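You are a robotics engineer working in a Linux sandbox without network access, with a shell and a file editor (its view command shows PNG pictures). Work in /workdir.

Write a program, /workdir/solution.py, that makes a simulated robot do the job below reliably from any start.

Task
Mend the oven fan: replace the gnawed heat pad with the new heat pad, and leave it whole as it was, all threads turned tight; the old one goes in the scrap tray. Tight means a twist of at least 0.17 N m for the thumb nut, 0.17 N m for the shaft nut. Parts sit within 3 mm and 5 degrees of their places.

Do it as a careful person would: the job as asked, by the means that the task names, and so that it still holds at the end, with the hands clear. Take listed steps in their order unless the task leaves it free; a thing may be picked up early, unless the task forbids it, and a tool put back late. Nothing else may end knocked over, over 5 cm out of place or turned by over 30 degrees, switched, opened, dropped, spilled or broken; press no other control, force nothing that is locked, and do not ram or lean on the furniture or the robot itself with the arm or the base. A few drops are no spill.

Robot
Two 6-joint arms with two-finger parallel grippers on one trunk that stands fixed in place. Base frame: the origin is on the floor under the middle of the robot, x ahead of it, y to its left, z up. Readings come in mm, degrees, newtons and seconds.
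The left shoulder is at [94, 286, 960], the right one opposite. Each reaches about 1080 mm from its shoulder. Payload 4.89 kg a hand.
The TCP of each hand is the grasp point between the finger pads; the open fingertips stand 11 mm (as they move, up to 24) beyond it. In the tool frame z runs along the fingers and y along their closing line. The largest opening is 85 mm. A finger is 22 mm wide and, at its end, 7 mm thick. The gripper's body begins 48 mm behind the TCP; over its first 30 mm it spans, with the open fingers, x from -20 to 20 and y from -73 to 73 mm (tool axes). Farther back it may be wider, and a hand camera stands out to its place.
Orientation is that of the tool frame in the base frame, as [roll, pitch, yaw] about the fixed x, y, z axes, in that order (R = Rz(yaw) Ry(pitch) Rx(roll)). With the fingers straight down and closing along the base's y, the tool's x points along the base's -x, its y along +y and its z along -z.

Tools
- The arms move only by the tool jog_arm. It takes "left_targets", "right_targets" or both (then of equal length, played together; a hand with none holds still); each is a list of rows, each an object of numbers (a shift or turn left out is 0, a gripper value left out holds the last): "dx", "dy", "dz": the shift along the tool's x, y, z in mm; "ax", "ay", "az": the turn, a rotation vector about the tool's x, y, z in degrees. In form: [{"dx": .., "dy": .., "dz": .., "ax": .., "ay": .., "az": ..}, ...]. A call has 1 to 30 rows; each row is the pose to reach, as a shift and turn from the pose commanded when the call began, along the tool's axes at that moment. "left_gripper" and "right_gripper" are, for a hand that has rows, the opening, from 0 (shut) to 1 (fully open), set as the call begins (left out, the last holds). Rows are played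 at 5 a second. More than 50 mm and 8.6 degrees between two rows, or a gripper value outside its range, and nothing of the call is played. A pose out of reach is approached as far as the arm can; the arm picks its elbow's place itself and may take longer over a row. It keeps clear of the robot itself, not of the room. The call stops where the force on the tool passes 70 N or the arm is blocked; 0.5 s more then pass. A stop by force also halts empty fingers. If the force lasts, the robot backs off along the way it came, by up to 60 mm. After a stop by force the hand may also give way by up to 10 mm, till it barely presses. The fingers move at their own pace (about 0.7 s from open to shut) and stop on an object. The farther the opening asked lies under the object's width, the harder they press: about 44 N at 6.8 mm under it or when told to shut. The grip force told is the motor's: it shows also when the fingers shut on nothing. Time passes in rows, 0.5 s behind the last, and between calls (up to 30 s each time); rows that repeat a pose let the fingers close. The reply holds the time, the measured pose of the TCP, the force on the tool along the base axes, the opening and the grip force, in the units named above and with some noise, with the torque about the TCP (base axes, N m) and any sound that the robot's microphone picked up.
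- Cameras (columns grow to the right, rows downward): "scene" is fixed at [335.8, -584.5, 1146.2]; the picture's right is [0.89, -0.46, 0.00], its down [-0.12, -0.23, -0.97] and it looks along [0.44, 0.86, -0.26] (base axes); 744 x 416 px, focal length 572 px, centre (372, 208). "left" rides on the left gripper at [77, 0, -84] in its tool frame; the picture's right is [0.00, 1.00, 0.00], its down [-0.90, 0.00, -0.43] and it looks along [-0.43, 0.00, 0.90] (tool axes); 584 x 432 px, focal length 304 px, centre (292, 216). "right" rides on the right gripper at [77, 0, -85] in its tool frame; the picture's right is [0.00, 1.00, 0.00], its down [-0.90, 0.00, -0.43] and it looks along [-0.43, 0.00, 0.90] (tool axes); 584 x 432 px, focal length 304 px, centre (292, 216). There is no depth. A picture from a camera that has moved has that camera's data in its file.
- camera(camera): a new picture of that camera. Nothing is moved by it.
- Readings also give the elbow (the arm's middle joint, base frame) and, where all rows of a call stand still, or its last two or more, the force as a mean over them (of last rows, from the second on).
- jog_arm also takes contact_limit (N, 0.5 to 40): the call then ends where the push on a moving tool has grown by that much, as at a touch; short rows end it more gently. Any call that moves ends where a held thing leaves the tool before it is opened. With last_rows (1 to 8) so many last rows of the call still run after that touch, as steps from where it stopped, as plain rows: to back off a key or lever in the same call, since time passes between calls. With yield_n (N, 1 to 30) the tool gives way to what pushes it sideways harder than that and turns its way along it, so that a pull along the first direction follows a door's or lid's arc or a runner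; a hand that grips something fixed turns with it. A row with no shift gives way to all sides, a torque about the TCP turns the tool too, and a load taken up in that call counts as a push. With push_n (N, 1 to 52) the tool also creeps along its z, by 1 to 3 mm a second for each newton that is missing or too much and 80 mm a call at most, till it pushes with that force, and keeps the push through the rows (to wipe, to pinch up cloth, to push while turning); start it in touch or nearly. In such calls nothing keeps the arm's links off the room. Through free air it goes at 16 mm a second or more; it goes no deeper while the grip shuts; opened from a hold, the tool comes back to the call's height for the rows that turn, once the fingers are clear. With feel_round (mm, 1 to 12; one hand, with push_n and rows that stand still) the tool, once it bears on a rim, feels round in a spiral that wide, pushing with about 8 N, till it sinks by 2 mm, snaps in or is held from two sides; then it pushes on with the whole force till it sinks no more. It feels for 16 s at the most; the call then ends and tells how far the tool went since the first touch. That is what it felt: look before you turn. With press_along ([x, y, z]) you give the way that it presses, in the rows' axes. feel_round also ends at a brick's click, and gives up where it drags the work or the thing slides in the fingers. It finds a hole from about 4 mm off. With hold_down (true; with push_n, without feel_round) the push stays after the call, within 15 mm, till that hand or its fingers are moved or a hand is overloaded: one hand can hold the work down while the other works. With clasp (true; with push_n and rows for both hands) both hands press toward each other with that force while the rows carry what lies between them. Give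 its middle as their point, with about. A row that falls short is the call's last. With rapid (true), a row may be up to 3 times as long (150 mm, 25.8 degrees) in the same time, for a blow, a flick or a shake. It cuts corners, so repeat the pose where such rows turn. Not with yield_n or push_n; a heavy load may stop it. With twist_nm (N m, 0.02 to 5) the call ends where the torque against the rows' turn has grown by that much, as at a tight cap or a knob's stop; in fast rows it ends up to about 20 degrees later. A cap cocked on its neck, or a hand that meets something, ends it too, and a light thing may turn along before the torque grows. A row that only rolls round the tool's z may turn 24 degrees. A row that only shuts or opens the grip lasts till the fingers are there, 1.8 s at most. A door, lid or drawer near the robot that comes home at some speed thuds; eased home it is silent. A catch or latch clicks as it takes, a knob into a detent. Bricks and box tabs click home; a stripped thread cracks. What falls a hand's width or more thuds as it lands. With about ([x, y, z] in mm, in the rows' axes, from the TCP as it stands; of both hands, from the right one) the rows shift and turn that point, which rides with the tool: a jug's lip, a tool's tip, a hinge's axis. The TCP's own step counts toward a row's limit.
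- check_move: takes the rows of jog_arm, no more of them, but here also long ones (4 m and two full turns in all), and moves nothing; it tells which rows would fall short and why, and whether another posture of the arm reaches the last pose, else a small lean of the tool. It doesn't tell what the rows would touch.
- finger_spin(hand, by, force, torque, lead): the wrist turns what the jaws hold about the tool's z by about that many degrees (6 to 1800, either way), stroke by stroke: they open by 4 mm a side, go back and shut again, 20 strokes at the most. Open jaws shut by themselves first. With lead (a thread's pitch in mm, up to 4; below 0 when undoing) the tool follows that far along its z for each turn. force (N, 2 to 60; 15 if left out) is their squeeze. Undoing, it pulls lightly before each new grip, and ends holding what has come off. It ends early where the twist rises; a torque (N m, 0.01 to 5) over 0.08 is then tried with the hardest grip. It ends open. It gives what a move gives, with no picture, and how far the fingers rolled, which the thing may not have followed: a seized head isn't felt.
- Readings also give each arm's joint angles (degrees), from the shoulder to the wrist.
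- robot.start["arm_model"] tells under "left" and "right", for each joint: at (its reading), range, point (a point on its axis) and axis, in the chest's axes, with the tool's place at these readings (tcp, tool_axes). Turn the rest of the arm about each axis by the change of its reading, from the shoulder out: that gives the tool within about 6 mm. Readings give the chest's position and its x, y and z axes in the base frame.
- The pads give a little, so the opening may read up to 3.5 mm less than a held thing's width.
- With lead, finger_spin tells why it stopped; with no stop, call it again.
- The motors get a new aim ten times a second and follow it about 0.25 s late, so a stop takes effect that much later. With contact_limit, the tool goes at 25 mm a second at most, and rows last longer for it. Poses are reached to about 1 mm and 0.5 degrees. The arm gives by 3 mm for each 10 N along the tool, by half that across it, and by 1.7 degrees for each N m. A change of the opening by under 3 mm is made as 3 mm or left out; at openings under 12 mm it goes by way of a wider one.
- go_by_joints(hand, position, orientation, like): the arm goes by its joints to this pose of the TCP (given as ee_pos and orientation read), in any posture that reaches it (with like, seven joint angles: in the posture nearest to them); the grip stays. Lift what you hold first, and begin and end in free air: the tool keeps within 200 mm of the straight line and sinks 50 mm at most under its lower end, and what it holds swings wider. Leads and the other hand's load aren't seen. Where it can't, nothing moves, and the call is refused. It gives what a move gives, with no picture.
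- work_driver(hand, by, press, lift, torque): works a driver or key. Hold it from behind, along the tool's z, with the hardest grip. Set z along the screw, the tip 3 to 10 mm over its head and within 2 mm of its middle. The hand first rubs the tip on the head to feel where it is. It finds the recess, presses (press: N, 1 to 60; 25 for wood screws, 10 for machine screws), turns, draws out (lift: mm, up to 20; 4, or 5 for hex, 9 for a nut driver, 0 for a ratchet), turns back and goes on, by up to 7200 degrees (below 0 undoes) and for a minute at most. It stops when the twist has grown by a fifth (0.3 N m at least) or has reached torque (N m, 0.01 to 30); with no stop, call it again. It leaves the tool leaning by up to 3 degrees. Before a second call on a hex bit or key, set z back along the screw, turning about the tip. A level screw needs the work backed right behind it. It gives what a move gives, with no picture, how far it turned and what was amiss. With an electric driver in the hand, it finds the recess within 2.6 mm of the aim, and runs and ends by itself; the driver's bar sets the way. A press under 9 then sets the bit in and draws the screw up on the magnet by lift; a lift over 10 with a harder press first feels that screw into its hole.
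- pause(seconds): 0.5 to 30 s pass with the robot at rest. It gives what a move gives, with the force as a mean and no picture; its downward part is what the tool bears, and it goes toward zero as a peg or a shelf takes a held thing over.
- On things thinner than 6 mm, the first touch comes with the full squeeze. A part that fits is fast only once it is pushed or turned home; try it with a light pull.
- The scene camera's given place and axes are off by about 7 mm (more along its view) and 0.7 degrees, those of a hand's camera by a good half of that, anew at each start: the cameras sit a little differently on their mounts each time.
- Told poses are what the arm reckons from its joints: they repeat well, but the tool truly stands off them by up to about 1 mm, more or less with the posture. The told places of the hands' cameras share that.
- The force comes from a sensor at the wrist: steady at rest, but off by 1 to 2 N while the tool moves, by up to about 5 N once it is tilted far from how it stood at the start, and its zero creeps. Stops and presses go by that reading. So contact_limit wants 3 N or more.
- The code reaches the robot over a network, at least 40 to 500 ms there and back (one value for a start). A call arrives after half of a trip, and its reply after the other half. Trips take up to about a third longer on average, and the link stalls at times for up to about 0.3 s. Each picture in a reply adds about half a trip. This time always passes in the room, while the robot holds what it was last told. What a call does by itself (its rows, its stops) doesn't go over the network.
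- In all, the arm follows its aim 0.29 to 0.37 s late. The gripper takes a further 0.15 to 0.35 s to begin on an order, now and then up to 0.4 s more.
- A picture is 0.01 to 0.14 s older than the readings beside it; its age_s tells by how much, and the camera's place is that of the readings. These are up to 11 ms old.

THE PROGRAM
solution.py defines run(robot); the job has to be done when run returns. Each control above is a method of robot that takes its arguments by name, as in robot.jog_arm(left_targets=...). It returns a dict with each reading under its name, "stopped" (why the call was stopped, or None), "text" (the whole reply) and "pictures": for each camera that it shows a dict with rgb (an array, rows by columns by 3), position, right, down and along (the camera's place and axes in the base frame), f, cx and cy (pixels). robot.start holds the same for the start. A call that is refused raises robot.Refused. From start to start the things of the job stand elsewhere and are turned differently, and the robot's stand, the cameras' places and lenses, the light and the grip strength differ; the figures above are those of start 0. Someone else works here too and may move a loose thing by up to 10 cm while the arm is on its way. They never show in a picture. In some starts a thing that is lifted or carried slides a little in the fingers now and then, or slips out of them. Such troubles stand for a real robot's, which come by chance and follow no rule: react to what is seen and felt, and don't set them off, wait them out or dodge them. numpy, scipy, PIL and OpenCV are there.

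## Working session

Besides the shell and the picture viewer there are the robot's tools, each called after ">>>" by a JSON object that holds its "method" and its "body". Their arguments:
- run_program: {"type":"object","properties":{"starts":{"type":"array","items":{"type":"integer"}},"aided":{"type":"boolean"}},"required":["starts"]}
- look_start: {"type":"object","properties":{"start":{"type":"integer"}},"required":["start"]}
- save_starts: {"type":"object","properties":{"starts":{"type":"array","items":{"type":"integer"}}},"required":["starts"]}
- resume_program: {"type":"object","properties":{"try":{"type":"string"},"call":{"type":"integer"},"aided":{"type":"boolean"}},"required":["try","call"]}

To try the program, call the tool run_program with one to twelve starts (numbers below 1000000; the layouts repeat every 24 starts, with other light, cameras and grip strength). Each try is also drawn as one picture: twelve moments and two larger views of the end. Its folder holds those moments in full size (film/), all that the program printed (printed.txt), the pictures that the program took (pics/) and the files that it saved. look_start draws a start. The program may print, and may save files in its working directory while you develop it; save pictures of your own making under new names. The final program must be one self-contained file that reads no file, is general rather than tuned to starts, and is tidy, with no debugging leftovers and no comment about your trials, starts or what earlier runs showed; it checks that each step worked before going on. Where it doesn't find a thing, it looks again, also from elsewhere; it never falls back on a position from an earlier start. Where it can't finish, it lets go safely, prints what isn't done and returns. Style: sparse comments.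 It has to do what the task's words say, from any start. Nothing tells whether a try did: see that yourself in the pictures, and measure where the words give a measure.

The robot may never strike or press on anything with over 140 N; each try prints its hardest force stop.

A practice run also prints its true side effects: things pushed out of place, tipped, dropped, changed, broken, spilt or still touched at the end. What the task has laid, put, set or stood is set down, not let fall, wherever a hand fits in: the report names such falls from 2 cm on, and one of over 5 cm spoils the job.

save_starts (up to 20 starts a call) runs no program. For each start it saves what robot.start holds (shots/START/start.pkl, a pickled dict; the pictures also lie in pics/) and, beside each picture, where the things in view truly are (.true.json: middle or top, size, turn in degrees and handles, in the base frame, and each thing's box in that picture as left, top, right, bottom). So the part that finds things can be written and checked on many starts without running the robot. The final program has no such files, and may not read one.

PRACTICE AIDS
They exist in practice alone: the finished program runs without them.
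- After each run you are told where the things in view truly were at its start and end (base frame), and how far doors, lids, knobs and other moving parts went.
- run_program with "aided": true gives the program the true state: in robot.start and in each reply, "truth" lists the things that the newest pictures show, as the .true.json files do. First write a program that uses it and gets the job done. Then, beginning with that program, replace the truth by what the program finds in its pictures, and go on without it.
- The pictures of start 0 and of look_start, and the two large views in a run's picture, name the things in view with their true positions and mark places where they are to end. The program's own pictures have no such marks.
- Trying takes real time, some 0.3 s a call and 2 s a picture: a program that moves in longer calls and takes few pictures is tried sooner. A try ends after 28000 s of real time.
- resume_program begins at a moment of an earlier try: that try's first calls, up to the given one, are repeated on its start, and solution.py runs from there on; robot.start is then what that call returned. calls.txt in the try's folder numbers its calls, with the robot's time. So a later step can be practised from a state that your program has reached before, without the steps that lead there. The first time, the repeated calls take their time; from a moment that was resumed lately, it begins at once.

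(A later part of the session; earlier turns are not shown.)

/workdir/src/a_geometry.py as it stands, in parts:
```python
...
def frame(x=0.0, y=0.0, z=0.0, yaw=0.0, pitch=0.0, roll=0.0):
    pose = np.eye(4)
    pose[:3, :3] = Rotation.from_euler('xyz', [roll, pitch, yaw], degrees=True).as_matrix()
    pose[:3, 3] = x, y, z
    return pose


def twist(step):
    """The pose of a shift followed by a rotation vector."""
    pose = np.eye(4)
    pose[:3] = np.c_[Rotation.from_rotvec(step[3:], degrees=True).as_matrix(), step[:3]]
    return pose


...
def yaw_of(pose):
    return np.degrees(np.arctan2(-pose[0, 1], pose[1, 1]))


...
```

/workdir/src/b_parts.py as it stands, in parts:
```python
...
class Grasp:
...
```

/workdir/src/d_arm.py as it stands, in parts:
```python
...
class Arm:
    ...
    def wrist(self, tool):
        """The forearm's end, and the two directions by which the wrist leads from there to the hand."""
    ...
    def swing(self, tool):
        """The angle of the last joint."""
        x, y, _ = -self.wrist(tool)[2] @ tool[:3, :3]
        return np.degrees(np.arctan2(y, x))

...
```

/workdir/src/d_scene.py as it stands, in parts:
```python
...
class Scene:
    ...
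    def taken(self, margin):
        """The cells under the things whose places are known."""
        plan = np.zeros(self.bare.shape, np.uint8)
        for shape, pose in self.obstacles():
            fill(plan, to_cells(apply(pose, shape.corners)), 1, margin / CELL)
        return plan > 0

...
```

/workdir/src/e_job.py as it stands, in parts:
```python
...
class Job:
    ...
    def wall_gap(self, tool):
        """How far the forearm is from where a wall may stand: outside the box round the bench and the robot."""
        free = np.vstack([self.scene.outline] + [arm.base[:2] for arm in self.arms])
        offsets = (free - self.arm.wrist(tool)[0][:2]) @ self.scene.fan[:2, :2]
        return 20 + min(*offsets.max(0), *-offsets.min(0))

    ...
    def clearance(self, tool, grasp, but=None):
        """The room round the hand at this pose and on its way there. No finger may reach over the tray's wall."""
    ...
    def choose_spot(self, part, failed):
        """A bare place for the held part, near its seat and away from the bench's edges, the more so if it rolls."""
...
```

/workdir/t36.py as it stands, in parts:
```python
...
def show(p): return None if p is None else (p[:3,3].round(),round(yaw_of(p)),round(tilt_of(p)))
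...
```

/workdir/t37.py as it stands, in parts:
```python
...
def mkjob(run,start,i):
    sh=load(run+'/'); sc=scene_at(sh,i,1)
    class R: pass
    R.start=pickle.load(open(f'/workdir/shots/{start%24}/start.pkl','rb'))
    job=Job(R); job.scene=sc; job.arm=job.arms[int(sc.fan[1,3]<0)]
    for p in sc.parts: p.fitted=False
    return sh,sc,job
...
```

View /workdir/runs/067_start45/film.png

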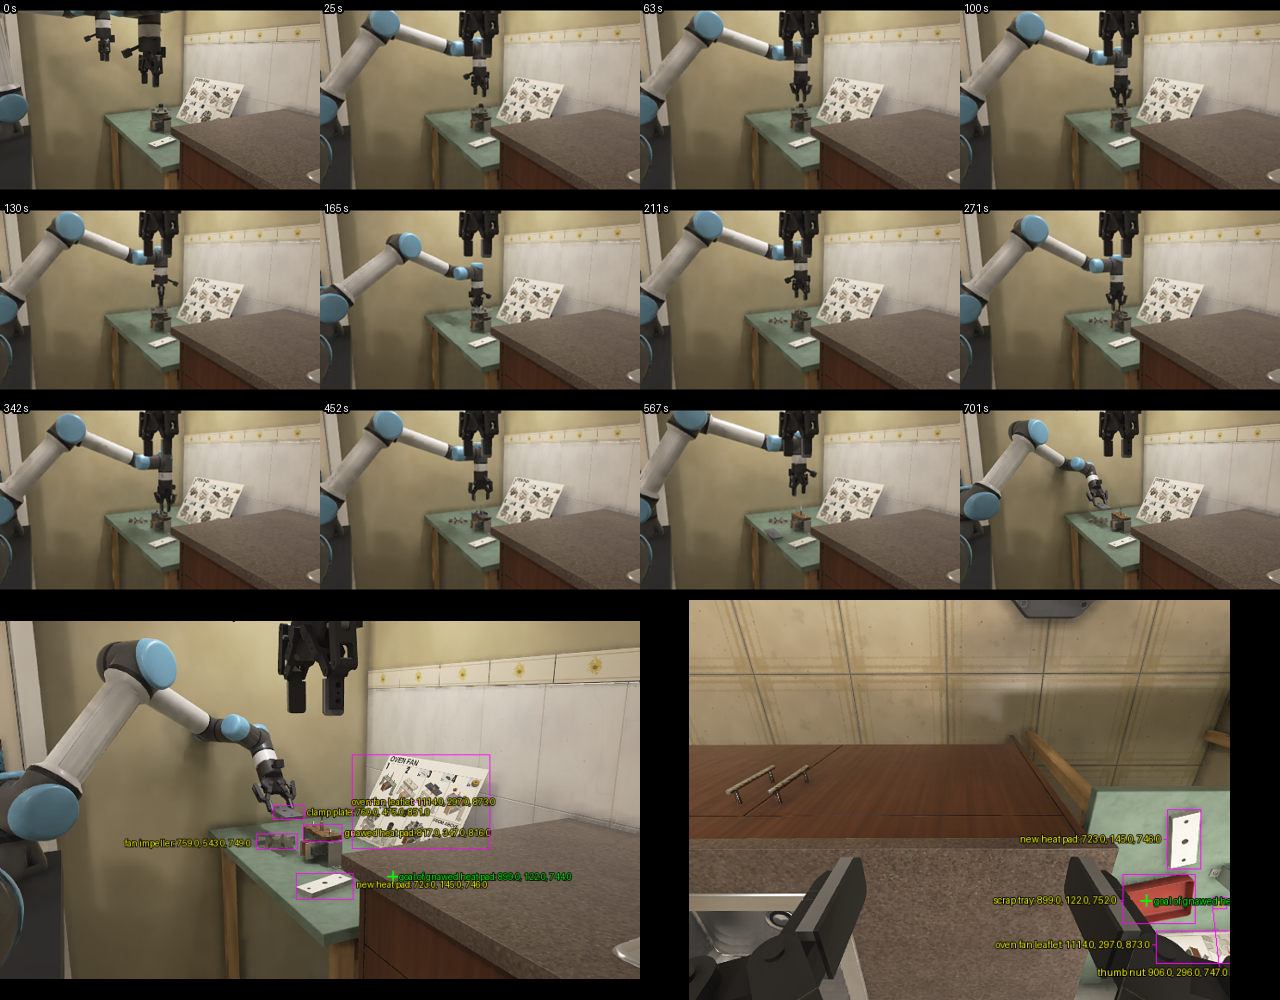

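```bash
cd /workdir && cat > t40.py <<'E'
from t37 import *
sh,sc,job=mkjob('067_start45',45,56); arm=job.arm
print(len(sh), [s['tag'] for s in sh[50:]])
print(sc.outline.max(0),sc.outline.min(0))
for p in sc.parts: print(p.name,show(p.pose))
for xyz,rpy in (((749.1,502.8,862.2),(172.2,-44.4,-83.1)),((639.4,360.6,776.9),(179.8,-44.6,-93.4))):
    t=frame(*xyz,rpy[2],rpy[1],rpy[0]); print(job.wall_gap(t),arm.wrist(t)[0])
job.held=sc.plate; sc.plate.pose=None; job.grasp=Grasp(inverse(frame(pitch=180)@twist(np.array([-18.2,0.99,-28.11,0.08,135.3,-0.16]))),56,70); arm.aim=arm.tool=t
st=job.strain; res=[]
def st2(tool,g,but=None):
    r=st(tool,g,but); res.append((round(min(r,999)),tool[:3,3].round(),round(yaw_of(tool)),round(job.wall_gap(tool)),round(job.clearance(tool,g)),round(arm.swing(tool)))); return r
job.strain=st2
spot=job.choose_spot(sc.plate,[]); print(show(spot),job.wall_gap(spot@job.grasp.tool),len(res))
for r in sorted(res,key=lambda r:r[0])[:25]: print(r)
im=np.dstack([sc.bare*120+sc.top*100,(sc.inland>0)*200,sc.taken(0)*255]).astype('uint8'); cv2.imwrite('m.png',cv2.resize(im,None,fx=2,fy=2,interpolation=0)[500:])
E
python t40.py; grep -n "^def cheapest" -A16 src/*.py
```

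```text
57 ['#239', '#241', '#243', '#246', '#248', '#250', '#252']
[1222.5  797.5] [620. -40.]
shaft nut (array([876., 514., 739.]), 124, 0)
impeller (array([758., 544., 739.]), 0, 0)
thumb nut (array([906., 297., 739.]), 151, 0)
thumb nut (array([908., 445., 739.]), 159, 0)
clamp plate (array([636., 314., 755.]), 86, 180)
gnawed pad (array([817., 348., 809.]), 90, 0)
new pad (array([721., 147., 739.]), 16, 0)
scrap tray (array([895., 125., 739.]), 105, 0)
74.34592410227219 [ 618.84  745.25 1082.6 ]
203.2030938164304 [513.3  616.76 990.25]
(array([727., 678., 803.]), -3, 60) 70.4173557393342 1081
(49, array([674., 679., 828.]), -3, 79, 25, -20)
(50, array([674., 664., 828.]), -3, 90, 25, -19)
(55, array([689., 679., 828.]), -3, 74, 25, -19)
(55, array([689., 664., 828.]), -3, 86, 25, -18)
(56, array([674., 694., 828.]), -3, 67, 25, -21)
(60, array([704., 679., 828.]), -3, 70, 25, -18)
(60, array([704., 664., 828.]), -3, 82, 25, -17)
(62, array([670., 629., 828.]), 57, 269, 25, 12)
(64, array([685., 644., 828.]), 57, 255, 25, 11)
(64, array([719., 664., 828.]), -3, 78, 25, -16)
(64, array([670., 644., 828.]), 57, 256, 25, 11)
(65, array([685., 659., 828.]), 57, 242, 25, 10)
(66, array([700., 659., 828.]), 57, 241, 18, 11)
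(66, array([670., 659., 828.]), 57, 243, 25, 10)
(67, array([700., 674., 828.]), 57, 228, 22, 10)
(67, array([685., 674., 828.]), 57, 229, 25, 10)
(67, array([700., 689., 828.]), 57, 215, 25, 10)
(67, array([734., 664., 828.]), -3, 75, 25, -16)
(67, array([670., 674., 828.]), 57, 230, 25, 10)
(68, array([715., 689., 828.]), 57, 214, 20, 10)
(68, array([685., 689., 828.]), 57, 216, 25, 9)
(68, array([670., 689., 828.]), 57, 217, 25, 9)
(69, array([715., 674., 828.]), 57, 228, 11, 10)
(69, array([670., 704., 828.]), 57, 205, 25, 8)
(70, array([730., 689., 828.]), 57, 214, 9, 10)
src/a_geometry.py:115:def cheapest(options, extra_cost, limit):
src/a_geometry.py-116-    """The best of the (cost, option) pairs once an extra cost is added, or None if all pass the limit."""
src/a_geometry.py-117-    best = None
src/a_geometry.py-118-    for cost, option in sorted(options, key=lambda pair: pair[0]):
src/a_geometry.py-119-        if cost >= limit:
src/a_geometry.py-120-            break
src/a_geometry.py-121-        cost += extra_cost(option)
src/a_geometry.py-122-        if cost < limit:
src/a_geometry.py-123-            best, limit = option, cost
src/a_geometry.py-124-    return best
src/a_geometry.py-125-
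src/a_geometry.py-126-
src/a_geometry.py-127-def circle(radius, x=0.0):
src/a_geometry.py-128-    angles = np.linspace(0, 2 * np.pi, int(np.clip(3.5 * radius, 16, 96)), endpoint=False)
src/a_geometry.py-129-    return np.c_[x + radius * np.cos(angles), radius * np.sin(angles)]
src/a_geometry.py-130-
src/a_geometry.py-131-
```

View /workdir/m.png

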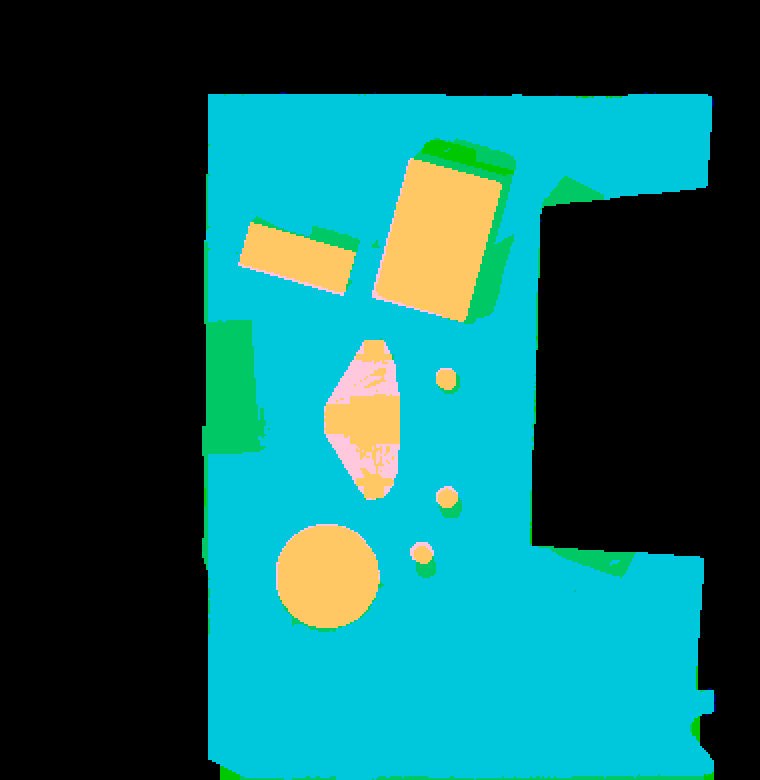

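```bash
cd /workdir && ls && wc -l src/*.py && cat build.sh && cat src/d_arm.py
```

```text
__pycache__
a.txt
b.txt
base.py
base9.txt
build.sh
cal0.py
cams.py
col.py
dv.py
e1.py
e2.py
endpics.py
ev.py
exp1.py
exp2.py
final_v1.py
final_v2.py
final_v3.py
final_v4.py
harness.py
imp38.npy
inl0.png
inl3.png
inl6.png
inl9.png
lg.sh
m.png
m2.png
m2.py
meas.py
mkresume.py
mkresume2.py
mont.py
new9.txt
nutpics.py
pics
pm.py
r480010.py
r480039.py
reg23.txt
reg23_new.txt
reg23_old.txt
runs
sheet.py
sheet_left0.png
sheet_left1.png
sheet_right0.png
sheet_right1.png
sheet_scene0.png
sheet_scene1.png
shots
sm.py
solution.py
src
src_bak_ctx5
src_bak_ctx6
src_bak_ctx7
src_bak_ctx8
src_bak_ctx9
src_v1
start0
sub.py
t1.py
t10.py
t11.py
t12.py
t13.py
t14.py
t15.py
t16.py
t17.py
t18.py
t19.py
t2.py
t20.py
t21.py
t22.py
t23.py
t24.py
t25.py
t26.py
t27.py
t28.py
t29.py
t3.py
t30.py
t31.py
t32.py
t33.py
t34.py
t35.py
t36.py
t37.py
t4.py
t40.py
t5.py
t6.py
t7.py
t8.py
t9.py
traypics.py
  222 src/a_geometry.py
  203 src/b_parts.py
  319 src/c_vision.py
  160 src/d_arm.py
  204 src/d_scene.py
  725 src/e_job.py
   27 src/x_bay.py
   25 src/x_drag.py
   23 src/x_flip.py
   15 src/x_jam.py
   21 src/x_torque.py
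   28 src/y_inject.py
  101 src/z_dev.py
 2073 total
#!/bin/bash
cd /workdir; cat src/[a-e]_*.py > solution.py
if [ "$1" != final ]; then cat src/z_dev.py >> solution.py; fi
if [ "$1" == inject ]; then cat src/y_inject.py >> solution.py; fi
python -m py_compile solution.py && wc -l solution.py


# The arm

ROW_KEYS = ('dx', 'dy', 'dz', 'ax', 'ay', 'az')
MAX_SWING = 166.0
MAX_STRETCH = 811.0
SHOULDER, WRIST_LINK, HAND = 134.0, 100.0, 242.0


class Arm:
    def __init__(self, robot, hand):
        self.robot, self.hand = robot, hand
        self.side = 1 if hand == 'left' else -1
        start = robot.start
        self.base = start['chest position'] + np.array(start['arm_model'][hand]['point'][0]) @ start['chest axes']
        self.mount = np.eye(4)
        self.read(start)
        self.home = self.aim = self.tool

    def read(self, reply):
        roll, pitch, yaw = reply[f'{self.hand}_orientation']
        self.tool = frame(*reply[f'{self.hand}_ee_pos'], yaw, pitch, roll)
        self.force = np.array(reply[f'{self.hand}_ft_force'])
        self.moment = reply[f'{self.hand}_moment'][2]
        self.width = reply[f'{self.hand}_width']
        self.stopped = reply['stopped'] or ('out of reach' if 'out of reach' in reply['text'] else '')

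    @property
    def downward(self):
        return (-UP @ self.aim[:3, :3]).tolist()

    def look(self):
        picture = self.robot.camera(camera=self.hand)['pictures'][self.hand]
        return View(picture, self.tool, self.width, self.mount)

    def bearing(self, pose):
        """The heading of upper arm and forearm when the wrist is over this place."""
        x, y, _ = pose[:3, 3] - self.base
        return np.degrees(np.arctan2(y, x) + self.side * np.arcsin(SHOULDER / max(np.hypot(x, y), SHOULDER)))

    def wrist(self, tool):
        """The forearm's end, and the two directions by which the wrist leads from there to the hand."""
        middle = backed(tool, HAND)
        heading = np.radians(self.bearing(middle))
        across = np.array([-np.sin(heading), np.cos(heading), 0])
        link = np.cross(tool[:3, 2], across)
        link /= norm(link)
        return middle[:3, 3] - WRIST_LINK * link + self.side * SHOULDER * across, -self.side * across, link

    def swing(self, tool):
        """The angle of the last joint."""
        x, y, _ = -self.wrist(tool)[2] @ tool[:3, :3]
        return np.degrees(np.arctan2(y, x))

    def swung(self, tool, swing):
        return tool @ frame(yaw=self.swing(tool) - swing)

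    def slid(self, tool, by):
        """The pose shifted, with the last joint at rest."""
        return self.swung(shifted(tool, by), self.swing(tool))

    def stretch(self, tool):
        """The span of upper arm and forearm that the pose needs."""
        return norm(self.wrist(tool)[0] - self.base)

    def balls(self, tool, width):
        """The hand and the forearm as balls."""
        end, across, _ = self.wrist(tool)
        elbow = (end + self.base) / 2 + UP * np.sqrt(max(408 ** 2 - norm(end - self.base) ** 2 / 4, 0))
        points = np.vstack([end + np.outer((65, SHOULDER), across), np.linspace(end, elbow, 7)[:5]])
        return np.vstack([placed(tool, hand_balls(round(width))), np.c_[points, np.full(len(points), 60)]])

    def within_reach(self, tool, headroom=0.0, about=0.0):
        """The pose, leaned outward about a point on the tool's axis if the arm is too short for it."""
        axis = -frame(yaw=self.bearing(tool))[:3, 1]
        for lean in np.arange(0, 41, 0.5):
            leaned = turned(tool, lean * axis, backed(tool, -about)[:3, 3])
            if self.stretch(raised(leaned, headroom)) < MAX_STRETCH:
                break
        return leaned

    def jog(self, steps, width=None, **options):
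        options[f'{self.hand}_targets'] = [dict(zip(ROW_KEYS, map(float, step))) for step in steps]
        if width is not None:
            options[f'{self.hand}_gripper'] = float(np.clip(width / FULL_OPENING, 0, 1))
        self.read(self.robot.jog_arm(**options))
        # Rows count from the commanded pose. It is followed here, and corrected by the readings after free moves.
        self.aim = self.aim @ twist(steps[-1])
        error = step_between(self.aim, self.tool)
        if 'push_n' not in options and norm(error) > 12:
            self.stopped = self.stopped or 'off its course'
        if self.stopped or 'push_n' in options or (norm(self.force) < 2.5 and norm(error[:3]) > 3.2):
            self.aim = self.tool
        elif norm(self.force) < 3.5 and norm(steps[-1][:3]) > 15:
            self.aim = self.aim @ twist(0.3 * error)

    def grip(self, width):
        self.jog([np.zeros(6)], width)

    def path(self, start, goal, step):
        """Poses along a straight line, with the last joint turning the way that its range allows."""
        shift, lean = goal[:3, 3] - start[:3, 3], turn_between(start[:3, 2], goal[:3, 2])
        first, turn = self.swing(start), self.swing(goal) - self.swing(start)

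        def pose_at(share):
            return self.swung(shifted(turned(start, share * lean, start[:3, 3]), share * shift), first + share * turn)

        count = int(max(norm(shift) / step, np.hypot(turn, norm(lean)) / 12)) + 1
        while True:
            poses = [pose_at(share) for share in np.linspace(0, 1, count + 1)]
            widest = max(norm(step_between(a, b)[3:]) for a, b in zip(poses, poses[1:]))
            if widest < 7.8:
                return poses[1:]
            count = int(count * widest / 7.8) + 1

    def follow(self, poses, width=None, **options):
        """Returns whether the last pose was reached without a stop."""
        while poses:
            steps = [step_between(self.aim, pose) for pose in poses[:30]]
            if norm(steps[0][3:]) > 8.4:
                poses = self.path(self.aim, poses[0], 30) + poses[1:]
                continue
            count = next((i for i, step in enumerate(steps) if norm(step[3:]) > 165), len(steps))
            self.jog(steps[:count], width, **options)
            if self.stopped:
                return False
            poses = poses[count:]
        return True

    def move(self, goal, width=None, step=30.0, **options):
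        return self.follow(self.path(self.aim, goal, step), width, **options)

    def rise(self, by, step=20.0, **options):
        return self.move(self.within_reach(raised(self.aim, by)), step=step, **options)

    def back_off(self, by, step=20.0, **options):
        return self.move(self.within_reach(backed(self.aim, by)), step=step, **options)

    def feel_to(self, goal, force, slow, back=UP):
        """Go to the goal from behind, slowly at the end, till something is touched. Returns the way left."""
        before = shifted(goal, back * np.clip((self.aim - goal)[:3, 3] @ back, 0, slow))
        self.follow(self.path(self.aim, before, 5) + self.path(before, goal, 1.8), contact_limit=force)
        return (self.tool - goal)[:3, 3] @ back

    def roll(self, angle, rise, pace=23, **options):
        """Turn about the tool's axis, anticlockwise from above, while rising."""
        count = int(abs(angle) / pace) + 1
        self.jog(np.linspace(0, (0, 0, -rise, 0, 0, -angle), count + 1)[1:], **options)

    def hop_to(self, goal, lift=13.0):
        """Lift, turn about the tool's axis and come down at the goal."""
        angle = self.swing(goal) - self.swing(self.aim)
        shift, up = np.r_[step_between(self.aim, goal)[:3], 0, 0, 0], np.array([0, 0, -lift, 0, 0, 0])
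        end = shift + (0, 0, 0, 0, 0, -angle)
        self.jog([up, *np.linspace(shift + up, end + up, int(abs(angle) / 23) + 2), end + up, end + up / 2, end])
        if self.stopped:
            raise Unfinished(f'the hand was stopped while changing its grip ({self.stopped})')
        if abs(step_between(self.aim, goal)).max() > 0.5:
            self.move(goal)
```

```bash
cd /workdir && cat src/d_scene.py
```

```text
# What is known of the bench and the things on it

class Scene:
    def __init__(self):
        self.fan = None
        self.blades = 0.0
        self.bare = np.zeros(PLAN_SIZE[::-1], bool)
        self.top = self.bare.copy()
        self.inland = self.outline = None
        self.shaft_nut = Part('shaft nut', SHAFT_NUT, 'black', 0, 24, 5, 0, 128)
        self.impeller = Part('impeller', IMPELLER, 'light', 45, 26, 6, 0, 110)
        self.thumb_nuts = [Part('thumb nut', THUMB_NUT, 'brass', 0, 24, 3, x, 86) for x in (-STUD, STUD)]
        self.plate = Part('clamp plate', PLATE, 'grey', 180, 56, 4.5, 0, 83)
        self.old_pad = Part('gnawed pad', PAD, 'brown', 180, 54, 3, 0, 70)
        self.new_pad = Part('new pad', PAD, 'white', 180, 54, 3, 0, 70, fitted=False)
        self.tray = Part('scrap tray', TRAY, 'red', 180, 118, fitted=False)
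        self.parts = [self.shaft_nut, self.impeller, *self.thumb_nuts, self.plate, self.old_pad,
                      self.new_pad, self.tray]

    @property
    def bench(self):
        return self.fan[2, 3]

    @property
    def front(self):
        return -self.fan[:3, 1] * np.sign(self.fan[:3, 1] @ self.fan[:3, 3])

    def seat(self, part):
        yaw = self.blades if part is self.impeller else 0
        return self.fan @ frame(part.offset, 0, part.level, yaw)

    def set_fan(self, fan, rotor):
        self.fan, self.blades = fan, wrap(yaw_of(rotor) - yaw_of(fan))
        for part in self.parts:
            if part.fitted:
                part.pose = self.seat(part)

    def is_on_pin(self, part):
        return part.pose[2, 3] > self.bench + 50 and apart(part.pose, self.seat(part)) < 6

    def is_in_tray(self, points):
        return self.tray.pose is not None and (abs(apply(inverse(self.tray.pose), points)[..., :2]) < (90, 60)).all()

    def is_overhung(self, part):
        column = np.vstack([apply(raised(part.pose, by), part.shape.corners) for by in range(30, 131, 10)])
        return self.gaps(dots(column), part).min() < 6

    def floor_at(self, part, pose):
        return self.bench + 4 * (part is not self.tray and self.is_in_tray(pose[:3, 3]))

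    def stands_on_bench(self, part):
        return tilt_of(part.pose) < 0.1 and part.pose[2, 3] < self.bench + 3

    def obstacles(self, but=None):
        return [(BRACKET, self.fan)] + [(TRAY_WALLS if part is self.tray else part.shape, part.pose)
                                        for part in self.parts if part.pose is not None and part is not but]

    def gaps(self, balls, but=None):
        """How far each ball is from the known things, up to 25 mm."""
        gaps = np.full(len(balls), 25.0)
        for shape, pose in self.obstacles(but):
            local = apply(inverse(pose), balls[:, :3])
            near = (abs(local) < abs(shape.corners).max(0) + 25 + balls[:, 3:]).all(1)
            gaps[near] = np.minimum(gaps[near], shape.distance(local[near]) - balls[near, 3])
        return gaps

    def leeway(self, points):
        """How far the points are from the sides and the back of the known bench top."""
        before = np.maximum((points - self.fan[:3, 3]) @ self.front - 50, 0)
        return on_plan(self.inland, points - np.outer(before, self.front))

    def gap(self, balls, but=None):
        """How clear the balls are. What lies beside or behind the known bench top counts as a steep bank."""
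        banks = 0.45 * (balls[:, 2] - self.bench) + 0.9 * np.maximum(self.leeway(balls[:, :3]), -130) - balls[:, 3] / 2
        gaps = self.gaps(balls, but)
        return min(banks.min(), gaps.min() - 0.3 * np.sum(gaps < 0))

    def collides(self, part, pose):
        """Whether the part would lie deep in a known thing."""
        points = np.vstack([part.shape.rim * (scale, scale, 0.5) for scale in (0.95, 0.6)]) + part.shape.middle
        return part is not self.tray and self.gaps(dots(apply(pose, points)), part).min() < -3

    def hovers(self, part, pose):
        """Whether the part would rest on neither the bench nor a known thing."""
        points = apply(pose, part.shape.samples[:, :3])
        return min(points[:, 2].min() - self.bench, self.gaps(dots(points), part).min()) > 15

    def buries_collar(self, nut, pose):
        return np.median(self.gaps(dots(apply(pose, at_height(circle(7), 2.5))), nut)) < 0.5

    def taken(self, margin):
        """The cells under the things whose places are known."""
        plan = np.zeros(self.bare.shape, np.uint8)
        for shape, pose in self.obstacles():
            fill(plan, to_cells(apply(pose, shape.corners)), 1, margin / CELL)
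        return plan > 0

    def chart(self, view, under_things=False):
        """Note where the picture shows the bench to be bare, and so how far its top goes."""
        seen = np.prod([view.beside(shape.hulls, pose) for shape, pose in self.obstacles()
                        if pose is self.fan or pose[2, 3] > self.bench + 50], axis=0)
        bare = view.plan(seen * cv2.medianBlur(view.coloured('bench'), 3), self.bench) > 0.5
        rows, columns = np.indices(bare.shape)
        column, row = to_cells(view.camera[:3, 3])
        near = np.hypot(rows - row, columns - column) * CELL < 1.5 * (view.camera[2, 3] - self.bench)
        self.bare = np.where(near & (view.plan(seen, self.bench) > 0.99), bare, self.bare | bare)
        self.top |= tidied(self.bare, 5, 5) | (under_things and self.taken(10))
        self.inland = depth_in(tidied(self.top, 1, 15))
        self.outline = PLAN_CORNER + CELL * np.argwhere(abs(self.inland - 20) < CELL)[::4, ::-1]

    def level_guesses(self, view, part):
        guesses = [raised(guess, self.floor_at(part, guess) - self.bench) for guess in view.spot(part, self.bench)]
        covered = any(other.fitted and not other.offset and other.level >= part.level
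                      for other in self.parts if other is not part)
        return guesses if covered else guesses + [raised(self.seat(part), THREAD * part.is_nut)]

    def rate(self, views, part, guess, slack):
        """How well the part fits the pictures near the guess (0 if it doesn't), and at what pose."""
        if colour_share(views, part, guess) < 0.3:
            return 0.0, guess
        pose, support, _ = fit(views, part.shape, guess, slack)
        colour = colour_share(views, part, pose)
        outline = apply(pose, part.shape.rim + part.shape.middle)
        plausible = (np.median(on_plan(self.inland, outline)) > -20 and part.shape.lowest(pose) > self.bench - 3
                     and not self.collides(part, pose) and not self.hovers(part, pose))
        return (support + 0.3 * colour) * (plausible and support > 0.35 and colour > 0.55), pose

    def accept(self, part, found, least):
        """Take the best of the rated poses, turned as like the last one as the part's symmetry allows."""
        rating, pose = max(found, key=lambda result: result[0], default=(0, None))
        if rating > least:
            if tilt_of(pose) < 2:
                pose = frame(*pose[:3, 3], yaw_of(pose))
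            if part.pose is not None and tilt_of(pose) < 45:
                turn = yaw_of(part.pose) - yaw_of(pose)
                pose = pose @ frame(yaw=turn - (wrap(turn, part.period) if part.period else 0))
            part.pose = pose
        return rating > least

    def locate(self, view, part):
        """Update the part's pose from one view. Returns whether it is seen."""
        view.screens = self.obstacles(part)
        guesses = [] if part.pose is None else [part.pose]
        if part.pose is None or tilt_of(part.pose) < 0.1:
            guesses += self.level_guesses(view, part)
        found = [self.rate([view], part, guess, part.slack) for guess in guesses]
        if part.pose is not None and found[0][0] > 0.5:
            found[0] = found[0][0] + 0.1, found[0][1]
        return self.accept(part, found, 0.5)

    def may_be_there(self, view, part):
        """Like locate, but content with a part that known things hide."""
        view.screens = self.obstacles(part)
        return len(view.match_colour(part, part.pose)) < 50 or self.locate(view, part)

    def identify(self, views, part, centre, least=0.65):
        """Find the part, however it lies, in views from several sides. Returns whether it is seen."""
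        for view in views:
            view.screens = self.obstacles(part)
        shape, found = part.shape, []
        level = [guess for view in views[-3:] for guess in self.level_guesses(view, part)]
        guesses = [] if part is self.tray else hunt(views, part, centre, self)
        guesses += [raised(guess, 8) for guess in level[-1:] if guess[2, 3] > self.bench + 50]
        if part.is_nut:
            attitudes = [(0, 0), (0, 180), *product(range(0, 360, 30), [90]), *product(range(0, 360, 60), (50, 130))]
            guesses = [frame(*apply(guess, shape.middle), *angles) @ frame(*-shape.middle)
                       for guess in guesses for angles in attitudes]
        elif shape is not PAD:
            guesses += [shape.flipped(guess) for guess in guesses]
        for guess in guesses + [part.pose] * (part.pose is not None):
            if part is self.impeller:
                guess = best_turn(views, shape, guess, 45)
            found.append(self.rate(views, part, self.right_side_up(views, part, guess), FREE))
        found = sorted((result for result in found if result[0]), key=lambda result: -result[0])
        level += [shape.settled(pose, self.floor_at(part, pose)) for _, pose in found[:6]]
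        for guess in distinct(level, shape, 1.5):
            rating, pose = self.rate(views, part, guess, FLAT)
            found.append((rating + 0.05, pose))
        found = [(rating, self.right_side_up(views, part, pose)) for rating, pose in found]
        return self.accept(part, [(rating - doubt(views, part, pose), pose) for rating, pose in found], least)

    def recheck(self, views, but):
        """Find anew the loose things that the views show to be gone from their places."""
        for part in self.parts:
            if part is not but and part.pose is not None and not part.fitted:
                for view in views:
                    view.screens = self.obstacles(part)
                matches = [view.match_colour(part, part.pose) for view in views]
                shares = [match.mean() for match in matches if len(match) > 70]
                if len(shares) > 1 and max(shares) < 0.5:
                    self.identify(views, part, part.pose, 0.8)

    def right_side_up(self, views, part, pose):
        """Choose among the poses that share one outline."""
        other = part.shape.flipped(pose)
        if part.shape is PAD and pose[2, 2] < 0 or part.shape is THUMB_NUT and self.buries_collar(part, pose):
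            pose = other
        elif part is self.shaft_nut:
            pose = max(pose, other, key=lambda pose: hollowness(views, pose) + 0.15 * pose[2, 2])
        if part.is_nut and abs(pose[2, 2]) < 0.99:
            pose = frame(*pose[:3, 3], np.degrees(np.arctan2(pose[1, 2], pose[0, 2])), tilt_of(pose))
        return pose
```

```bash
cd /workdir && sed -n 1,370p src/e_job.py
```

```text
# The job

TIGHT, TIGHT_ENOUGH = 0.28, 0.22
APPROACH = 75       # the last stretch toward a part, which is gone by feel


class Job:
    def __init__(self, robot):
        self.arms = [Arm(robot, 'left'), Arm(robot, 'right')]
        self.scene = Scene()
        self.held = None        # the part in the hand,
        self.grasp = None       # and how it is held
        self.least_gap = -np.inf    # the wall gap at which the forearm is known to be stopped

    # Moving about

    def near_fan(self, ahead, aside, height, swing=0.0, lean=0.0):
        """A tool pose, given along and across the arm's bearing to the fan."""
        facing = frame(*self.scene.fan[:3, 3], self.arm.bearing(self.scene.fan))
        return self.arm.within_reach(facing @ pointing_down(ahead, aside, height, swing, lean))

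    def clear_height(self, tool, width):
        """The height from which on the hand at this place is clear of everything."""
        balls, bench = self.arm.balls(tool, width), self.scene.bench
        if self.held:
            balls = np.vstack([balls, dots(apply(self.load_at(tool), self.held.shape.samples[::3, :3]))])
        for height in bench + np.arange(230, 49, -10):
            lifted = balls + (0, 0, height - tool[2, 3], 0)
            if self.scene.gap(lifted) < 11 or underside(lifted) < bench + 25:
                break
        return height + 10

    def wall_gap(self, tool):
        """How far the forearm is from where a wall may stand: outside the box round the bench and the robot."""
        free = np.vstack([self.scene.outline] + [arm.base[:2] for arm in self.arms])
        offsets = (free - self.arm.wrist(tool)[0][:2]) @ self.scene.fan[:2, :2]
        return 20 + min(*offsets.max(0), *-offsets.min(0))

    def overreach(self, pose):
        """By how much the bench under the pose lies too far off for an upright hand."""
        return max(0, self.arm.stretch(pointing_down(*pose[:2, 3], self.scene.bench)) - MAX_STRETCH)

    def off_wall(self, tool, gap, most):
        """The pose moved toward the fan till the forearm keeps that gap."""
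        inward = (self.scene.fan - tool)[:3, 3] * (1, 1, 0)
        for by in range(0, most + 1, 5):
            moved = self.arm.slid(tool, inward * by / max(norm(inward), most))
            if self.wall_gap(moved) >= gap:
                break
        return moved

    def cleared(self, tool):
        """The pose moved, if need be, to where the hand and the forearm are clear."""
        tool = self.off_wall(tool, 80, 250)
        return self.arm.within_reach(raised(tool, max(0, self.clear_height(tool, FULL_OPENING) - tool[2, 3])))

    def route(self, goal, width):
        """Poses up, across and down to the goal. A load is turned at the end that is away from the fan."""
        arm = self.arm
        stops = [arm.aim, goal]
        if self.held and abs(arm.swing(goal) - arm.swing(arm.aim)) > 30:
            near, far = sorted(stops, key=lambda pose: apart(pose, self.scene.fan))
            stops.insert(1, arm.within_reach(arm.slid(near, (far - near)[:3, 3])))
        corners, gap = [arm.aim], min(65, self.wall_gap(arm.aim), self.wall_gap(goal)) - 1
        for start, end in zip(stops, stops[1:]):
            straight = [start] + arm.path(start, end, 10)
            poses = [self.off_wall(pose, gap, 250) for pose in straight]
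            heights = np.array([max(self.clear_height(pose, width), pose[2, 3]) for pose in poses])
            tops, bends = ridge(heights), ridge(np.array(list(map(apart, straight, poses))))
            corners += [arm.within_reach(raised(poses[i], np.interp(i, tops, heights[tops]) - poses[i][2, 3]))
                        for i in sorted({*tops, *bends})]
        if self.held:
            corners.insert(1, corners[1])
        return [pose for start, end in zip(corners, corners[1:] + [goal])
                for pose in arm.path(start, end, self.pace(start, end))]

    def pace(self, start, end):
        """The length of a row. A nut nears the fan slowly: dropped at speed, it would fly in under the bracket."""
        if not self.held:
            return 40
        nearing = apart(end, self.scene.fan) < min(100, apart(start, self.scene.fan) - 5)
        return 13 if nearing and self.held.is_nut else 28

    def travel(self, goal, width=None):
        arm = self.arm
        route = [arm.aim] + self.route(goal, max(arm.width, width or 0))
        arrived = arm.follow(route[1:], width)
        self.check_grip()
        if not arrived:
            reason, reached = arm.stopped, np.argmin([norm(step_between(arm.tool, pose)) for pose in route])
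            if 'blocked' in reason and self.wall_gap(arm.tool) < 65:
                self.least_gap = max(self.least_gap, self.wall_gap(arm.tool) + 15)
            arm.follow(route[:reached + 1][::-1][:6])
            raise Blocked(f'the arm was stopped on its way ({reason})')

    def clearance(self, tool, grasp, but=None):
        """The room round the hand at this pose and on its way there. No finger may reach over the tray's wall."""
        scene = self.scene
        shut, wide = (self.arm.balls(tool, width) for width in (grasp.width, grasp.opening))
        swept = np.vstack([wide - np.r_[by * tool[:3, 2], 0] for by in (0, 20, 45, APPROACH)])
        gap = min(scene.gap(swept, but), scene.gaps(shut, but).min() + 3)
        if not scene.is_in_tray(tool[:3, 3]):
            gap = min(gap, TRAY.distance(apply(inverse(scene.tray.pose), wide[:, :3])).min())
        return gap

    def strain(self, tool, grasp, but=None):
        """How ill the hand fits in at this pose."""
        arm, scene = self.arm, self.scene
        swing = arm.swing(tool)
        if abs(swing) > MAX_SWING or arm.stretch(tool) > MAX_STRETCH or self.wall_gap(tool) < self.least_gap:
            return np.inf
        gap = self.clearance(tool, grasp, but)
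        if but and gap < 2 and scene.gaps(arm.balls(backed(tool, APPROACH), grasp.opening)).min() < 2:
            return np.inf
        sunk = scene.bench + 1.2 - min(underside(arm.balls(tool, width)) for width in (grasp.width, grasp.opening))
        walled = np.interp(self.wall_gap(tool), (-100, 45, 70, 150), (130, 100, 20, 0))
        folded = -tool[:3, 2] @ arm.wrist(tool)[1] - 0.65
        turn = abs(swing - arm.swing(arm.aim)) if self.held else 0
        return (8 * max(0, sunk) + np.interp(gap, (-40, -4, 1, 6, 25), (154, 60, 21, 5, 0))
                + walled + 250 * max(0, folded) + abs(swing) / 60 + turn / 40)

    # Seeing

    def look(self):
        view = self.arm.look()
        if self.held:
            view.cover(self.held.shape, self.load_at(view.tool))
        self.scene.chart(view)
        return view

    def look_from(self, tools):
        views = []
        for tool in tools:
            with suppress(Blocked):
                self.travel(tool, None if self.held else FULL_OPENING)
            views.append(self.look())
        return views

    def ring(self, centre, height, swings):
        """Views of a place from several sides."""
        facing = frame(*centre[:2, 3], self.scene.bench, self.arm.bearing(centre))
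        tools = [facing @ frame(yaw=swing) @ pointing_down(-60, 0, height) for swing in swings]
        return self.look_from(self.cleared(self.arm.within_reach(tool, 20, height)) for tool in tools)

    def search(self, part):
        """Look for the part where it was last, then round the fan, and make sure of it from close by."""
        scene = self.scene
        places = [self.near_fan(ahead, aside, 0) for ahead, aside in ((0, 0), (-50, -190), (-50, 190), (-50, -330))]
        for place in places if part.pose is None else [part.pose] + places:
            if on_plan(scene.inland, place[None, :3, 3]) > 0:
                views = self.ring(place, 230, (-120, 0, 120))
                scene.recheck(views, part)
                if scene.identify(views, part, place):
                    views = self.ring(part.pose, max(130, part.pose[2, 3] - scene.bench + 100), (135, 45, -45, -135))
                    if scene.identify(views, part, part.pose):
                        return
        raise Unfinished(f'the {part.name} is not to be seen')

    def find_fan(self):
        for lean, yaw, rise in ((22, 0, 0), (22, 30, 0), (22, -30, 0), (8, 0, 40), (32, 15, 40), (32, -15, 40)):
            for arm in self.arms:
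                arm.move(pointing_down(*raised(arm.home, rise)[:3, 3], yaw, lean), FULL_OPENING, 40)
                rotor, support = spot_rotor(arm.look())
                if support > 0.6 and self.confirm_fan(rotor):
                    return
        raise Unfinished('the fan is not to be seen')

    def confirm_fan(self, rotor):
        scene = self.scene
        self.arm, idle = sorted(self.arms, key=lambda arm: arm.stretch(pointing_down(*rotor[:3, 3])))
        idle.move(pointing_down(450, idle.side * 340, 1180), step=40)
        scene.fan = raised(rotor, -scene.impeller.level)
        self.arm.move(self.near_fan(-100, 0, 270, 0, 10), FULL_OPENING, 40)
        view = self.arm.look()
        rotor, support = spot_rotor(view)
        if support > 0.55:
            scene.fan = raised(rotor, -scene.impeller.level)
            self.calibrate([view], rotor)
        return support > 0.55

    def calibrate(self, views, rotor):
        """Find the fan's place and the camera's true mount together, from views all round the impeller."""
        arm, scene = self.arm, self.scene
        for place in ((-30, 0, 200, 0, 25), (-50, 30, 205, -60), (-20, 0, 210, -115), (-30, 0, 200, -70, 20),
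                      (-5, 0, 200, 0), (-30, 0, 200, 70, 20), (-20, 0, 210, 115), (-110, 0, 280, 60)):
            if not arm.move(self.near_fan(*place), step=40):
                raise Unfinished(f'the arm was stopped over the fan ({arm.stopped})')
            views.append(arm.look())
        for reach in (14, 3):
            rotor, support, arm.mount = fit(views, ROTOR, rotor, LEVEL, reach, calibrate=True)
        if support < 0.5:
            raise Unfinished('the fan could not be measured')
        for view in views:
            view.cover(ROTOR, rotor)
        clamp = raised(rotor, scene.plate.level - scene.impeller.level)
        clamp = fit(views, CLAMP, best_turn(views, CLAMP, clamp, 180), (0, 0, 0, 0, 0, 10))[0]
        fan = raised(clamp, -scene.plate.level)
        scene.set_fan(min(fan, fan @ frame(yaw=180), key=lambda pose: pose[0, 1]), rotor)
        for view in views:
            view.set_mount(arm.mount)
            scene.chart(view, under_things=True)

    def measure_studs(self):
        """With the impeller off, the line of the thumb nuts and the side of the coil show."""
        scene = self.scene
        views = self.look_from(self.near_fan(0, 0, 185, swing) for swing in (-80, 0, 80))
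        clamp, support, _ = fit(views, CLAMP, scene.seat(scene.plate), FLAT)
        if support < 0.4 or apart(clamp, scene.fan) > 4:
            raise Unfinished('the thumb nuts could not be measured')

        def bench_at_coil(fan):
            points = apply(fan, 0.8 * COIL.rim + COIL.middle + (0, 9, 0))[None]
            return sum(read(view.coloured('bench'), view.project(points)).sum() for view in views)

        fan = frame(*(scene.fan + clamp)[:2, 3] / 2, scene.bench, yaw_of(clamp))
        scene.set_fan(min(fan, fan @ frame(yaw=180), key=bench_at_coil), scene.seat(scene.impeller))

    def seat_error(self, part):
        """How far off its seat the part is seen to be, as (aside, up, turned)."""
        views, seat = [self.look()], self.scene.seat(part)
        if part.is_nut:
            start = best_of(views, part.shape, [raised(seat, by) for by in range(-2, 15)])
            pose, support, _ = fit(views, part.shape, start, (0, 0.5, 5, 0, 0, 0), 3)
        else:
            pose, support, _ = fit(views, part.shape, seat, (5, 5, 5, 5, 5, 5))
        if support < 0.35 or colour_share(views, part, pose) < 0.5:
            return np.inf, np.inf, np.inf
        error = step_between(seat, pose)
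        return norm(error[:2]), abs(error[2]), norm(error[3:])

    def is_seated(self, part):
        """Judged from where the hand is and, in case of doubt, from all round."""
        limits, seat = (2.8, 2.4, 3.5), self.scene.seat(part)
        if np.less(self.seat_error(part), limits).all():
            return True
        self.search(part)
        turn = 0 if part.is_nut else np.hypot(tilt_of(part.pose), wrap(yaw_of(part.pose) - yaw_of(seat), 180))
        return np.less((apart(part.pose, seat), abs(part.pose - seat)[2, 3], turn), limits).all()

    # Holding

    def load_at(self, tool):
        return tool @ inverse(self.grasp.tool)

    def tool_for(self, pose, headroom=30):
        return self.arm.within_reach(pose @ self.grasp.tool, headroom, inverse(self.grasp.tool)[2, 3])

    def strain_at(self, pose):
        tool = self.tool_for(pose)
        return self.strain(tool, self.grasp) + 2 * tilt_of(self.load_at(tool))

    def holds_squarely(self):
        return lean_of(self.grasp.tool) < (12 if self.held.is_nut else 18)

    def take(self, part, pose, width):
        self.held, self.grasp = part, Grasp(inverse(pose) @ self.arm.tool, width, width + (8 if part.is_nut else 14))
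        part.pose, part.fitted = None, False

    def release(self):
        part, self.held = self.held, None
        pose = self.load_at(self.arm.tool)
        part.pose = frame(*pose[:3, 3], yaw_of(pose))
        self.arm.grip(self.grasp.opening)

    def check_grip(self):
        part = self.held
        if part and (self.arm.width < self.grasp.width - 6 or 'left the tool' in self.arm.stopped):
            self.release()
            raise Slipped(f'the {part.name} slipped out of the fingers')

    def check_hold(self):
        """See whether the part has slid in the fingers, and where it is now."""
        self.check_grip()
        view, shape = self.arm.look(), self.held.shape
        believed = self.load_at(view.tool)
        if self.held.is_nut:
            slid, slack, least = [raised(believed, -z) for z in range(-4, 11)], (0, 0, 3, 0, 0, 0), 3.5
        else:
            pivot = view.tool @ frame(z=fingertip(view.width) - 8)
            slid = [pivot @ frame(x, 0, z, pitch=pitch) @ inverse(pivot) @ believed
                    for x, z, pitch in product((0, -3, 3, -6, 6), (0, -3, 3, 6), range(-24, 25, 4))]
            slack, least = (8, 8, 8, 8, 8, 8), 1.5
        fits = [fit([view], shape, start, slack, 4)[:2] for start in (believed, best_of([view], shape, slid, 2.5))]
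        pose, support = max(fits, key=lambda result: result[1])
        points = shape.edges(apply(inverse(pose), view.camera[:3, 3]))[0]
        moved = norm(view.project(apply(pose, points)) - view.project(apply(believed, points)), axis=1).mean()
        if support > 0.3 and moved > least:
            self.grasp.tool = inverse(pose) @ view.tool
        return moved > least

    # Picking up

    def choose_grasp(self, part, bound_for, failed):
        arm = self.arm

        def reaching(grasp):
            """The tool's pose, leaned as far as is needed here and where the part is bound for."""
            tool, about = grasp.tool, fingertip(grasp.width) - 6
            if bound_for is not None and lean_of(tool) < 20:
                tool = inverse(bound_for) @ arm.within_reach(bound_for @ tool, 30, about)
            return arm.within_reach(part.pose @ tool, 20, about)

        def trouble(grasp):
            if bound_for is not None and lean_of(grasp.tool) < 20:
                if abs(arm.swing(bound_for @ grasp.tool)) > MAX_SWING - 10:
                    return np.inf
            tool = reaching(grasp)
            lean = step_between(part.pose @ grasp.tool, tool)[3:]
            if grasp.width * abs(np.radians(lean[0])) > 16:     # one fingertip would pass over the part
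                return np.inf
            return self.strain(tool, grasp, part) + norm(lean) + 20 * likeness(tool, failed)

        leans = [lean_of(part.pose @ grasp.tool) for _, grasp in part.grasps]
        grasp = cheapest([(cost + lean / 6, grasp) for (cost, grasp), lean in zip(part.grasps, leans)
                          if lean < MAX_LEAN], trouble, 160)
        return grasp and replace(grasp, tool=inverse(part.pose) @ reaching(grasp))

    def approach(self, part, grasp):
        """Bring the open fingers round the part, looking on the way. Returns whether all was as expected."""
        play = 2.5 if grasp.lined_up is None else 6
        for distance, tolerance in ((APPROACH, 25), (24, 5), (0, 5)):
            expected = part.pose
            goal = self.arm.within_reach(backed(expected @ grasp.tool, distance))
            if distance == APPROACH:
                self.travel(goal, grasp.opening)
            elif self.arm.feel_to(goal, 4, 12 * (distance == 0), -goal[:3, 2]) > play:
                return False
            if not self.scene.may_be_there(self.look(), part):
                return False
            if abs(step_between(expected, part.pose)).max() > tolerance:
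                return False
        return True

    def grab(self, part, grasp):
        """Shut the fingers and draw the part out. Returns whether it came along."""
        arm, start = self.arm, self.arm.aim
        arm.grip(grasp.width - 12)
        if not -4 < arm.width - grasp.width < 2.2:
            return False
        on_pin, tucked_in = self.scene.is_on_pin(part), part.is_nut and self.scene.is_overhung(part)
        pose = fit([arm.look()], part.shape, part.pose, part.slack, 8)[0]
        self.take(part, pose, grasp.width)
        if on_pin:
            free = arm.rise(max(5, self.scene.bench + part.guide + 3 - pose[2, 3]), 5, contact_limit=15)
        else:
            free = arm.back_off(APPROACH if tucked_in else 20, 5, contact_limit=15)
        self.check_grip()
        if not free:
            arm.feel_to(start, 15, 3)
            self.release()
        return free

    def pry_up(self, part, grasp):
        """Pinch the impeller's rim. As the hand rises, the disc swings into line with the fingers."""
        arm = self.arm
        arm.grip(0)
        if arm.rise(80, 3, contact_limit=20) and arm.width < 4:
            self.take(part, arm.tool @ inverse(grasp.lined_up), grasp.width)
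        return self.held is part

    def drag_clear(self, part, tried):
        """Press on a part that can't be gripped and slide it to more room or nearer. Returns whether it tried."""
        arm, scene, shut = self.arm, self.scene, Grasp(None, 0, 0)
        outline = apply(part.pose, part.shape.rim + part.shape.middle)
        tool = cheapest([(cost, arm.within_reach(tool, 40, fingertip(0))) for cost, tool in part.presses()],
                        lambda tool: self.strain(tool, shut, part) + 20 * likeness(tool, tried), 160)
```

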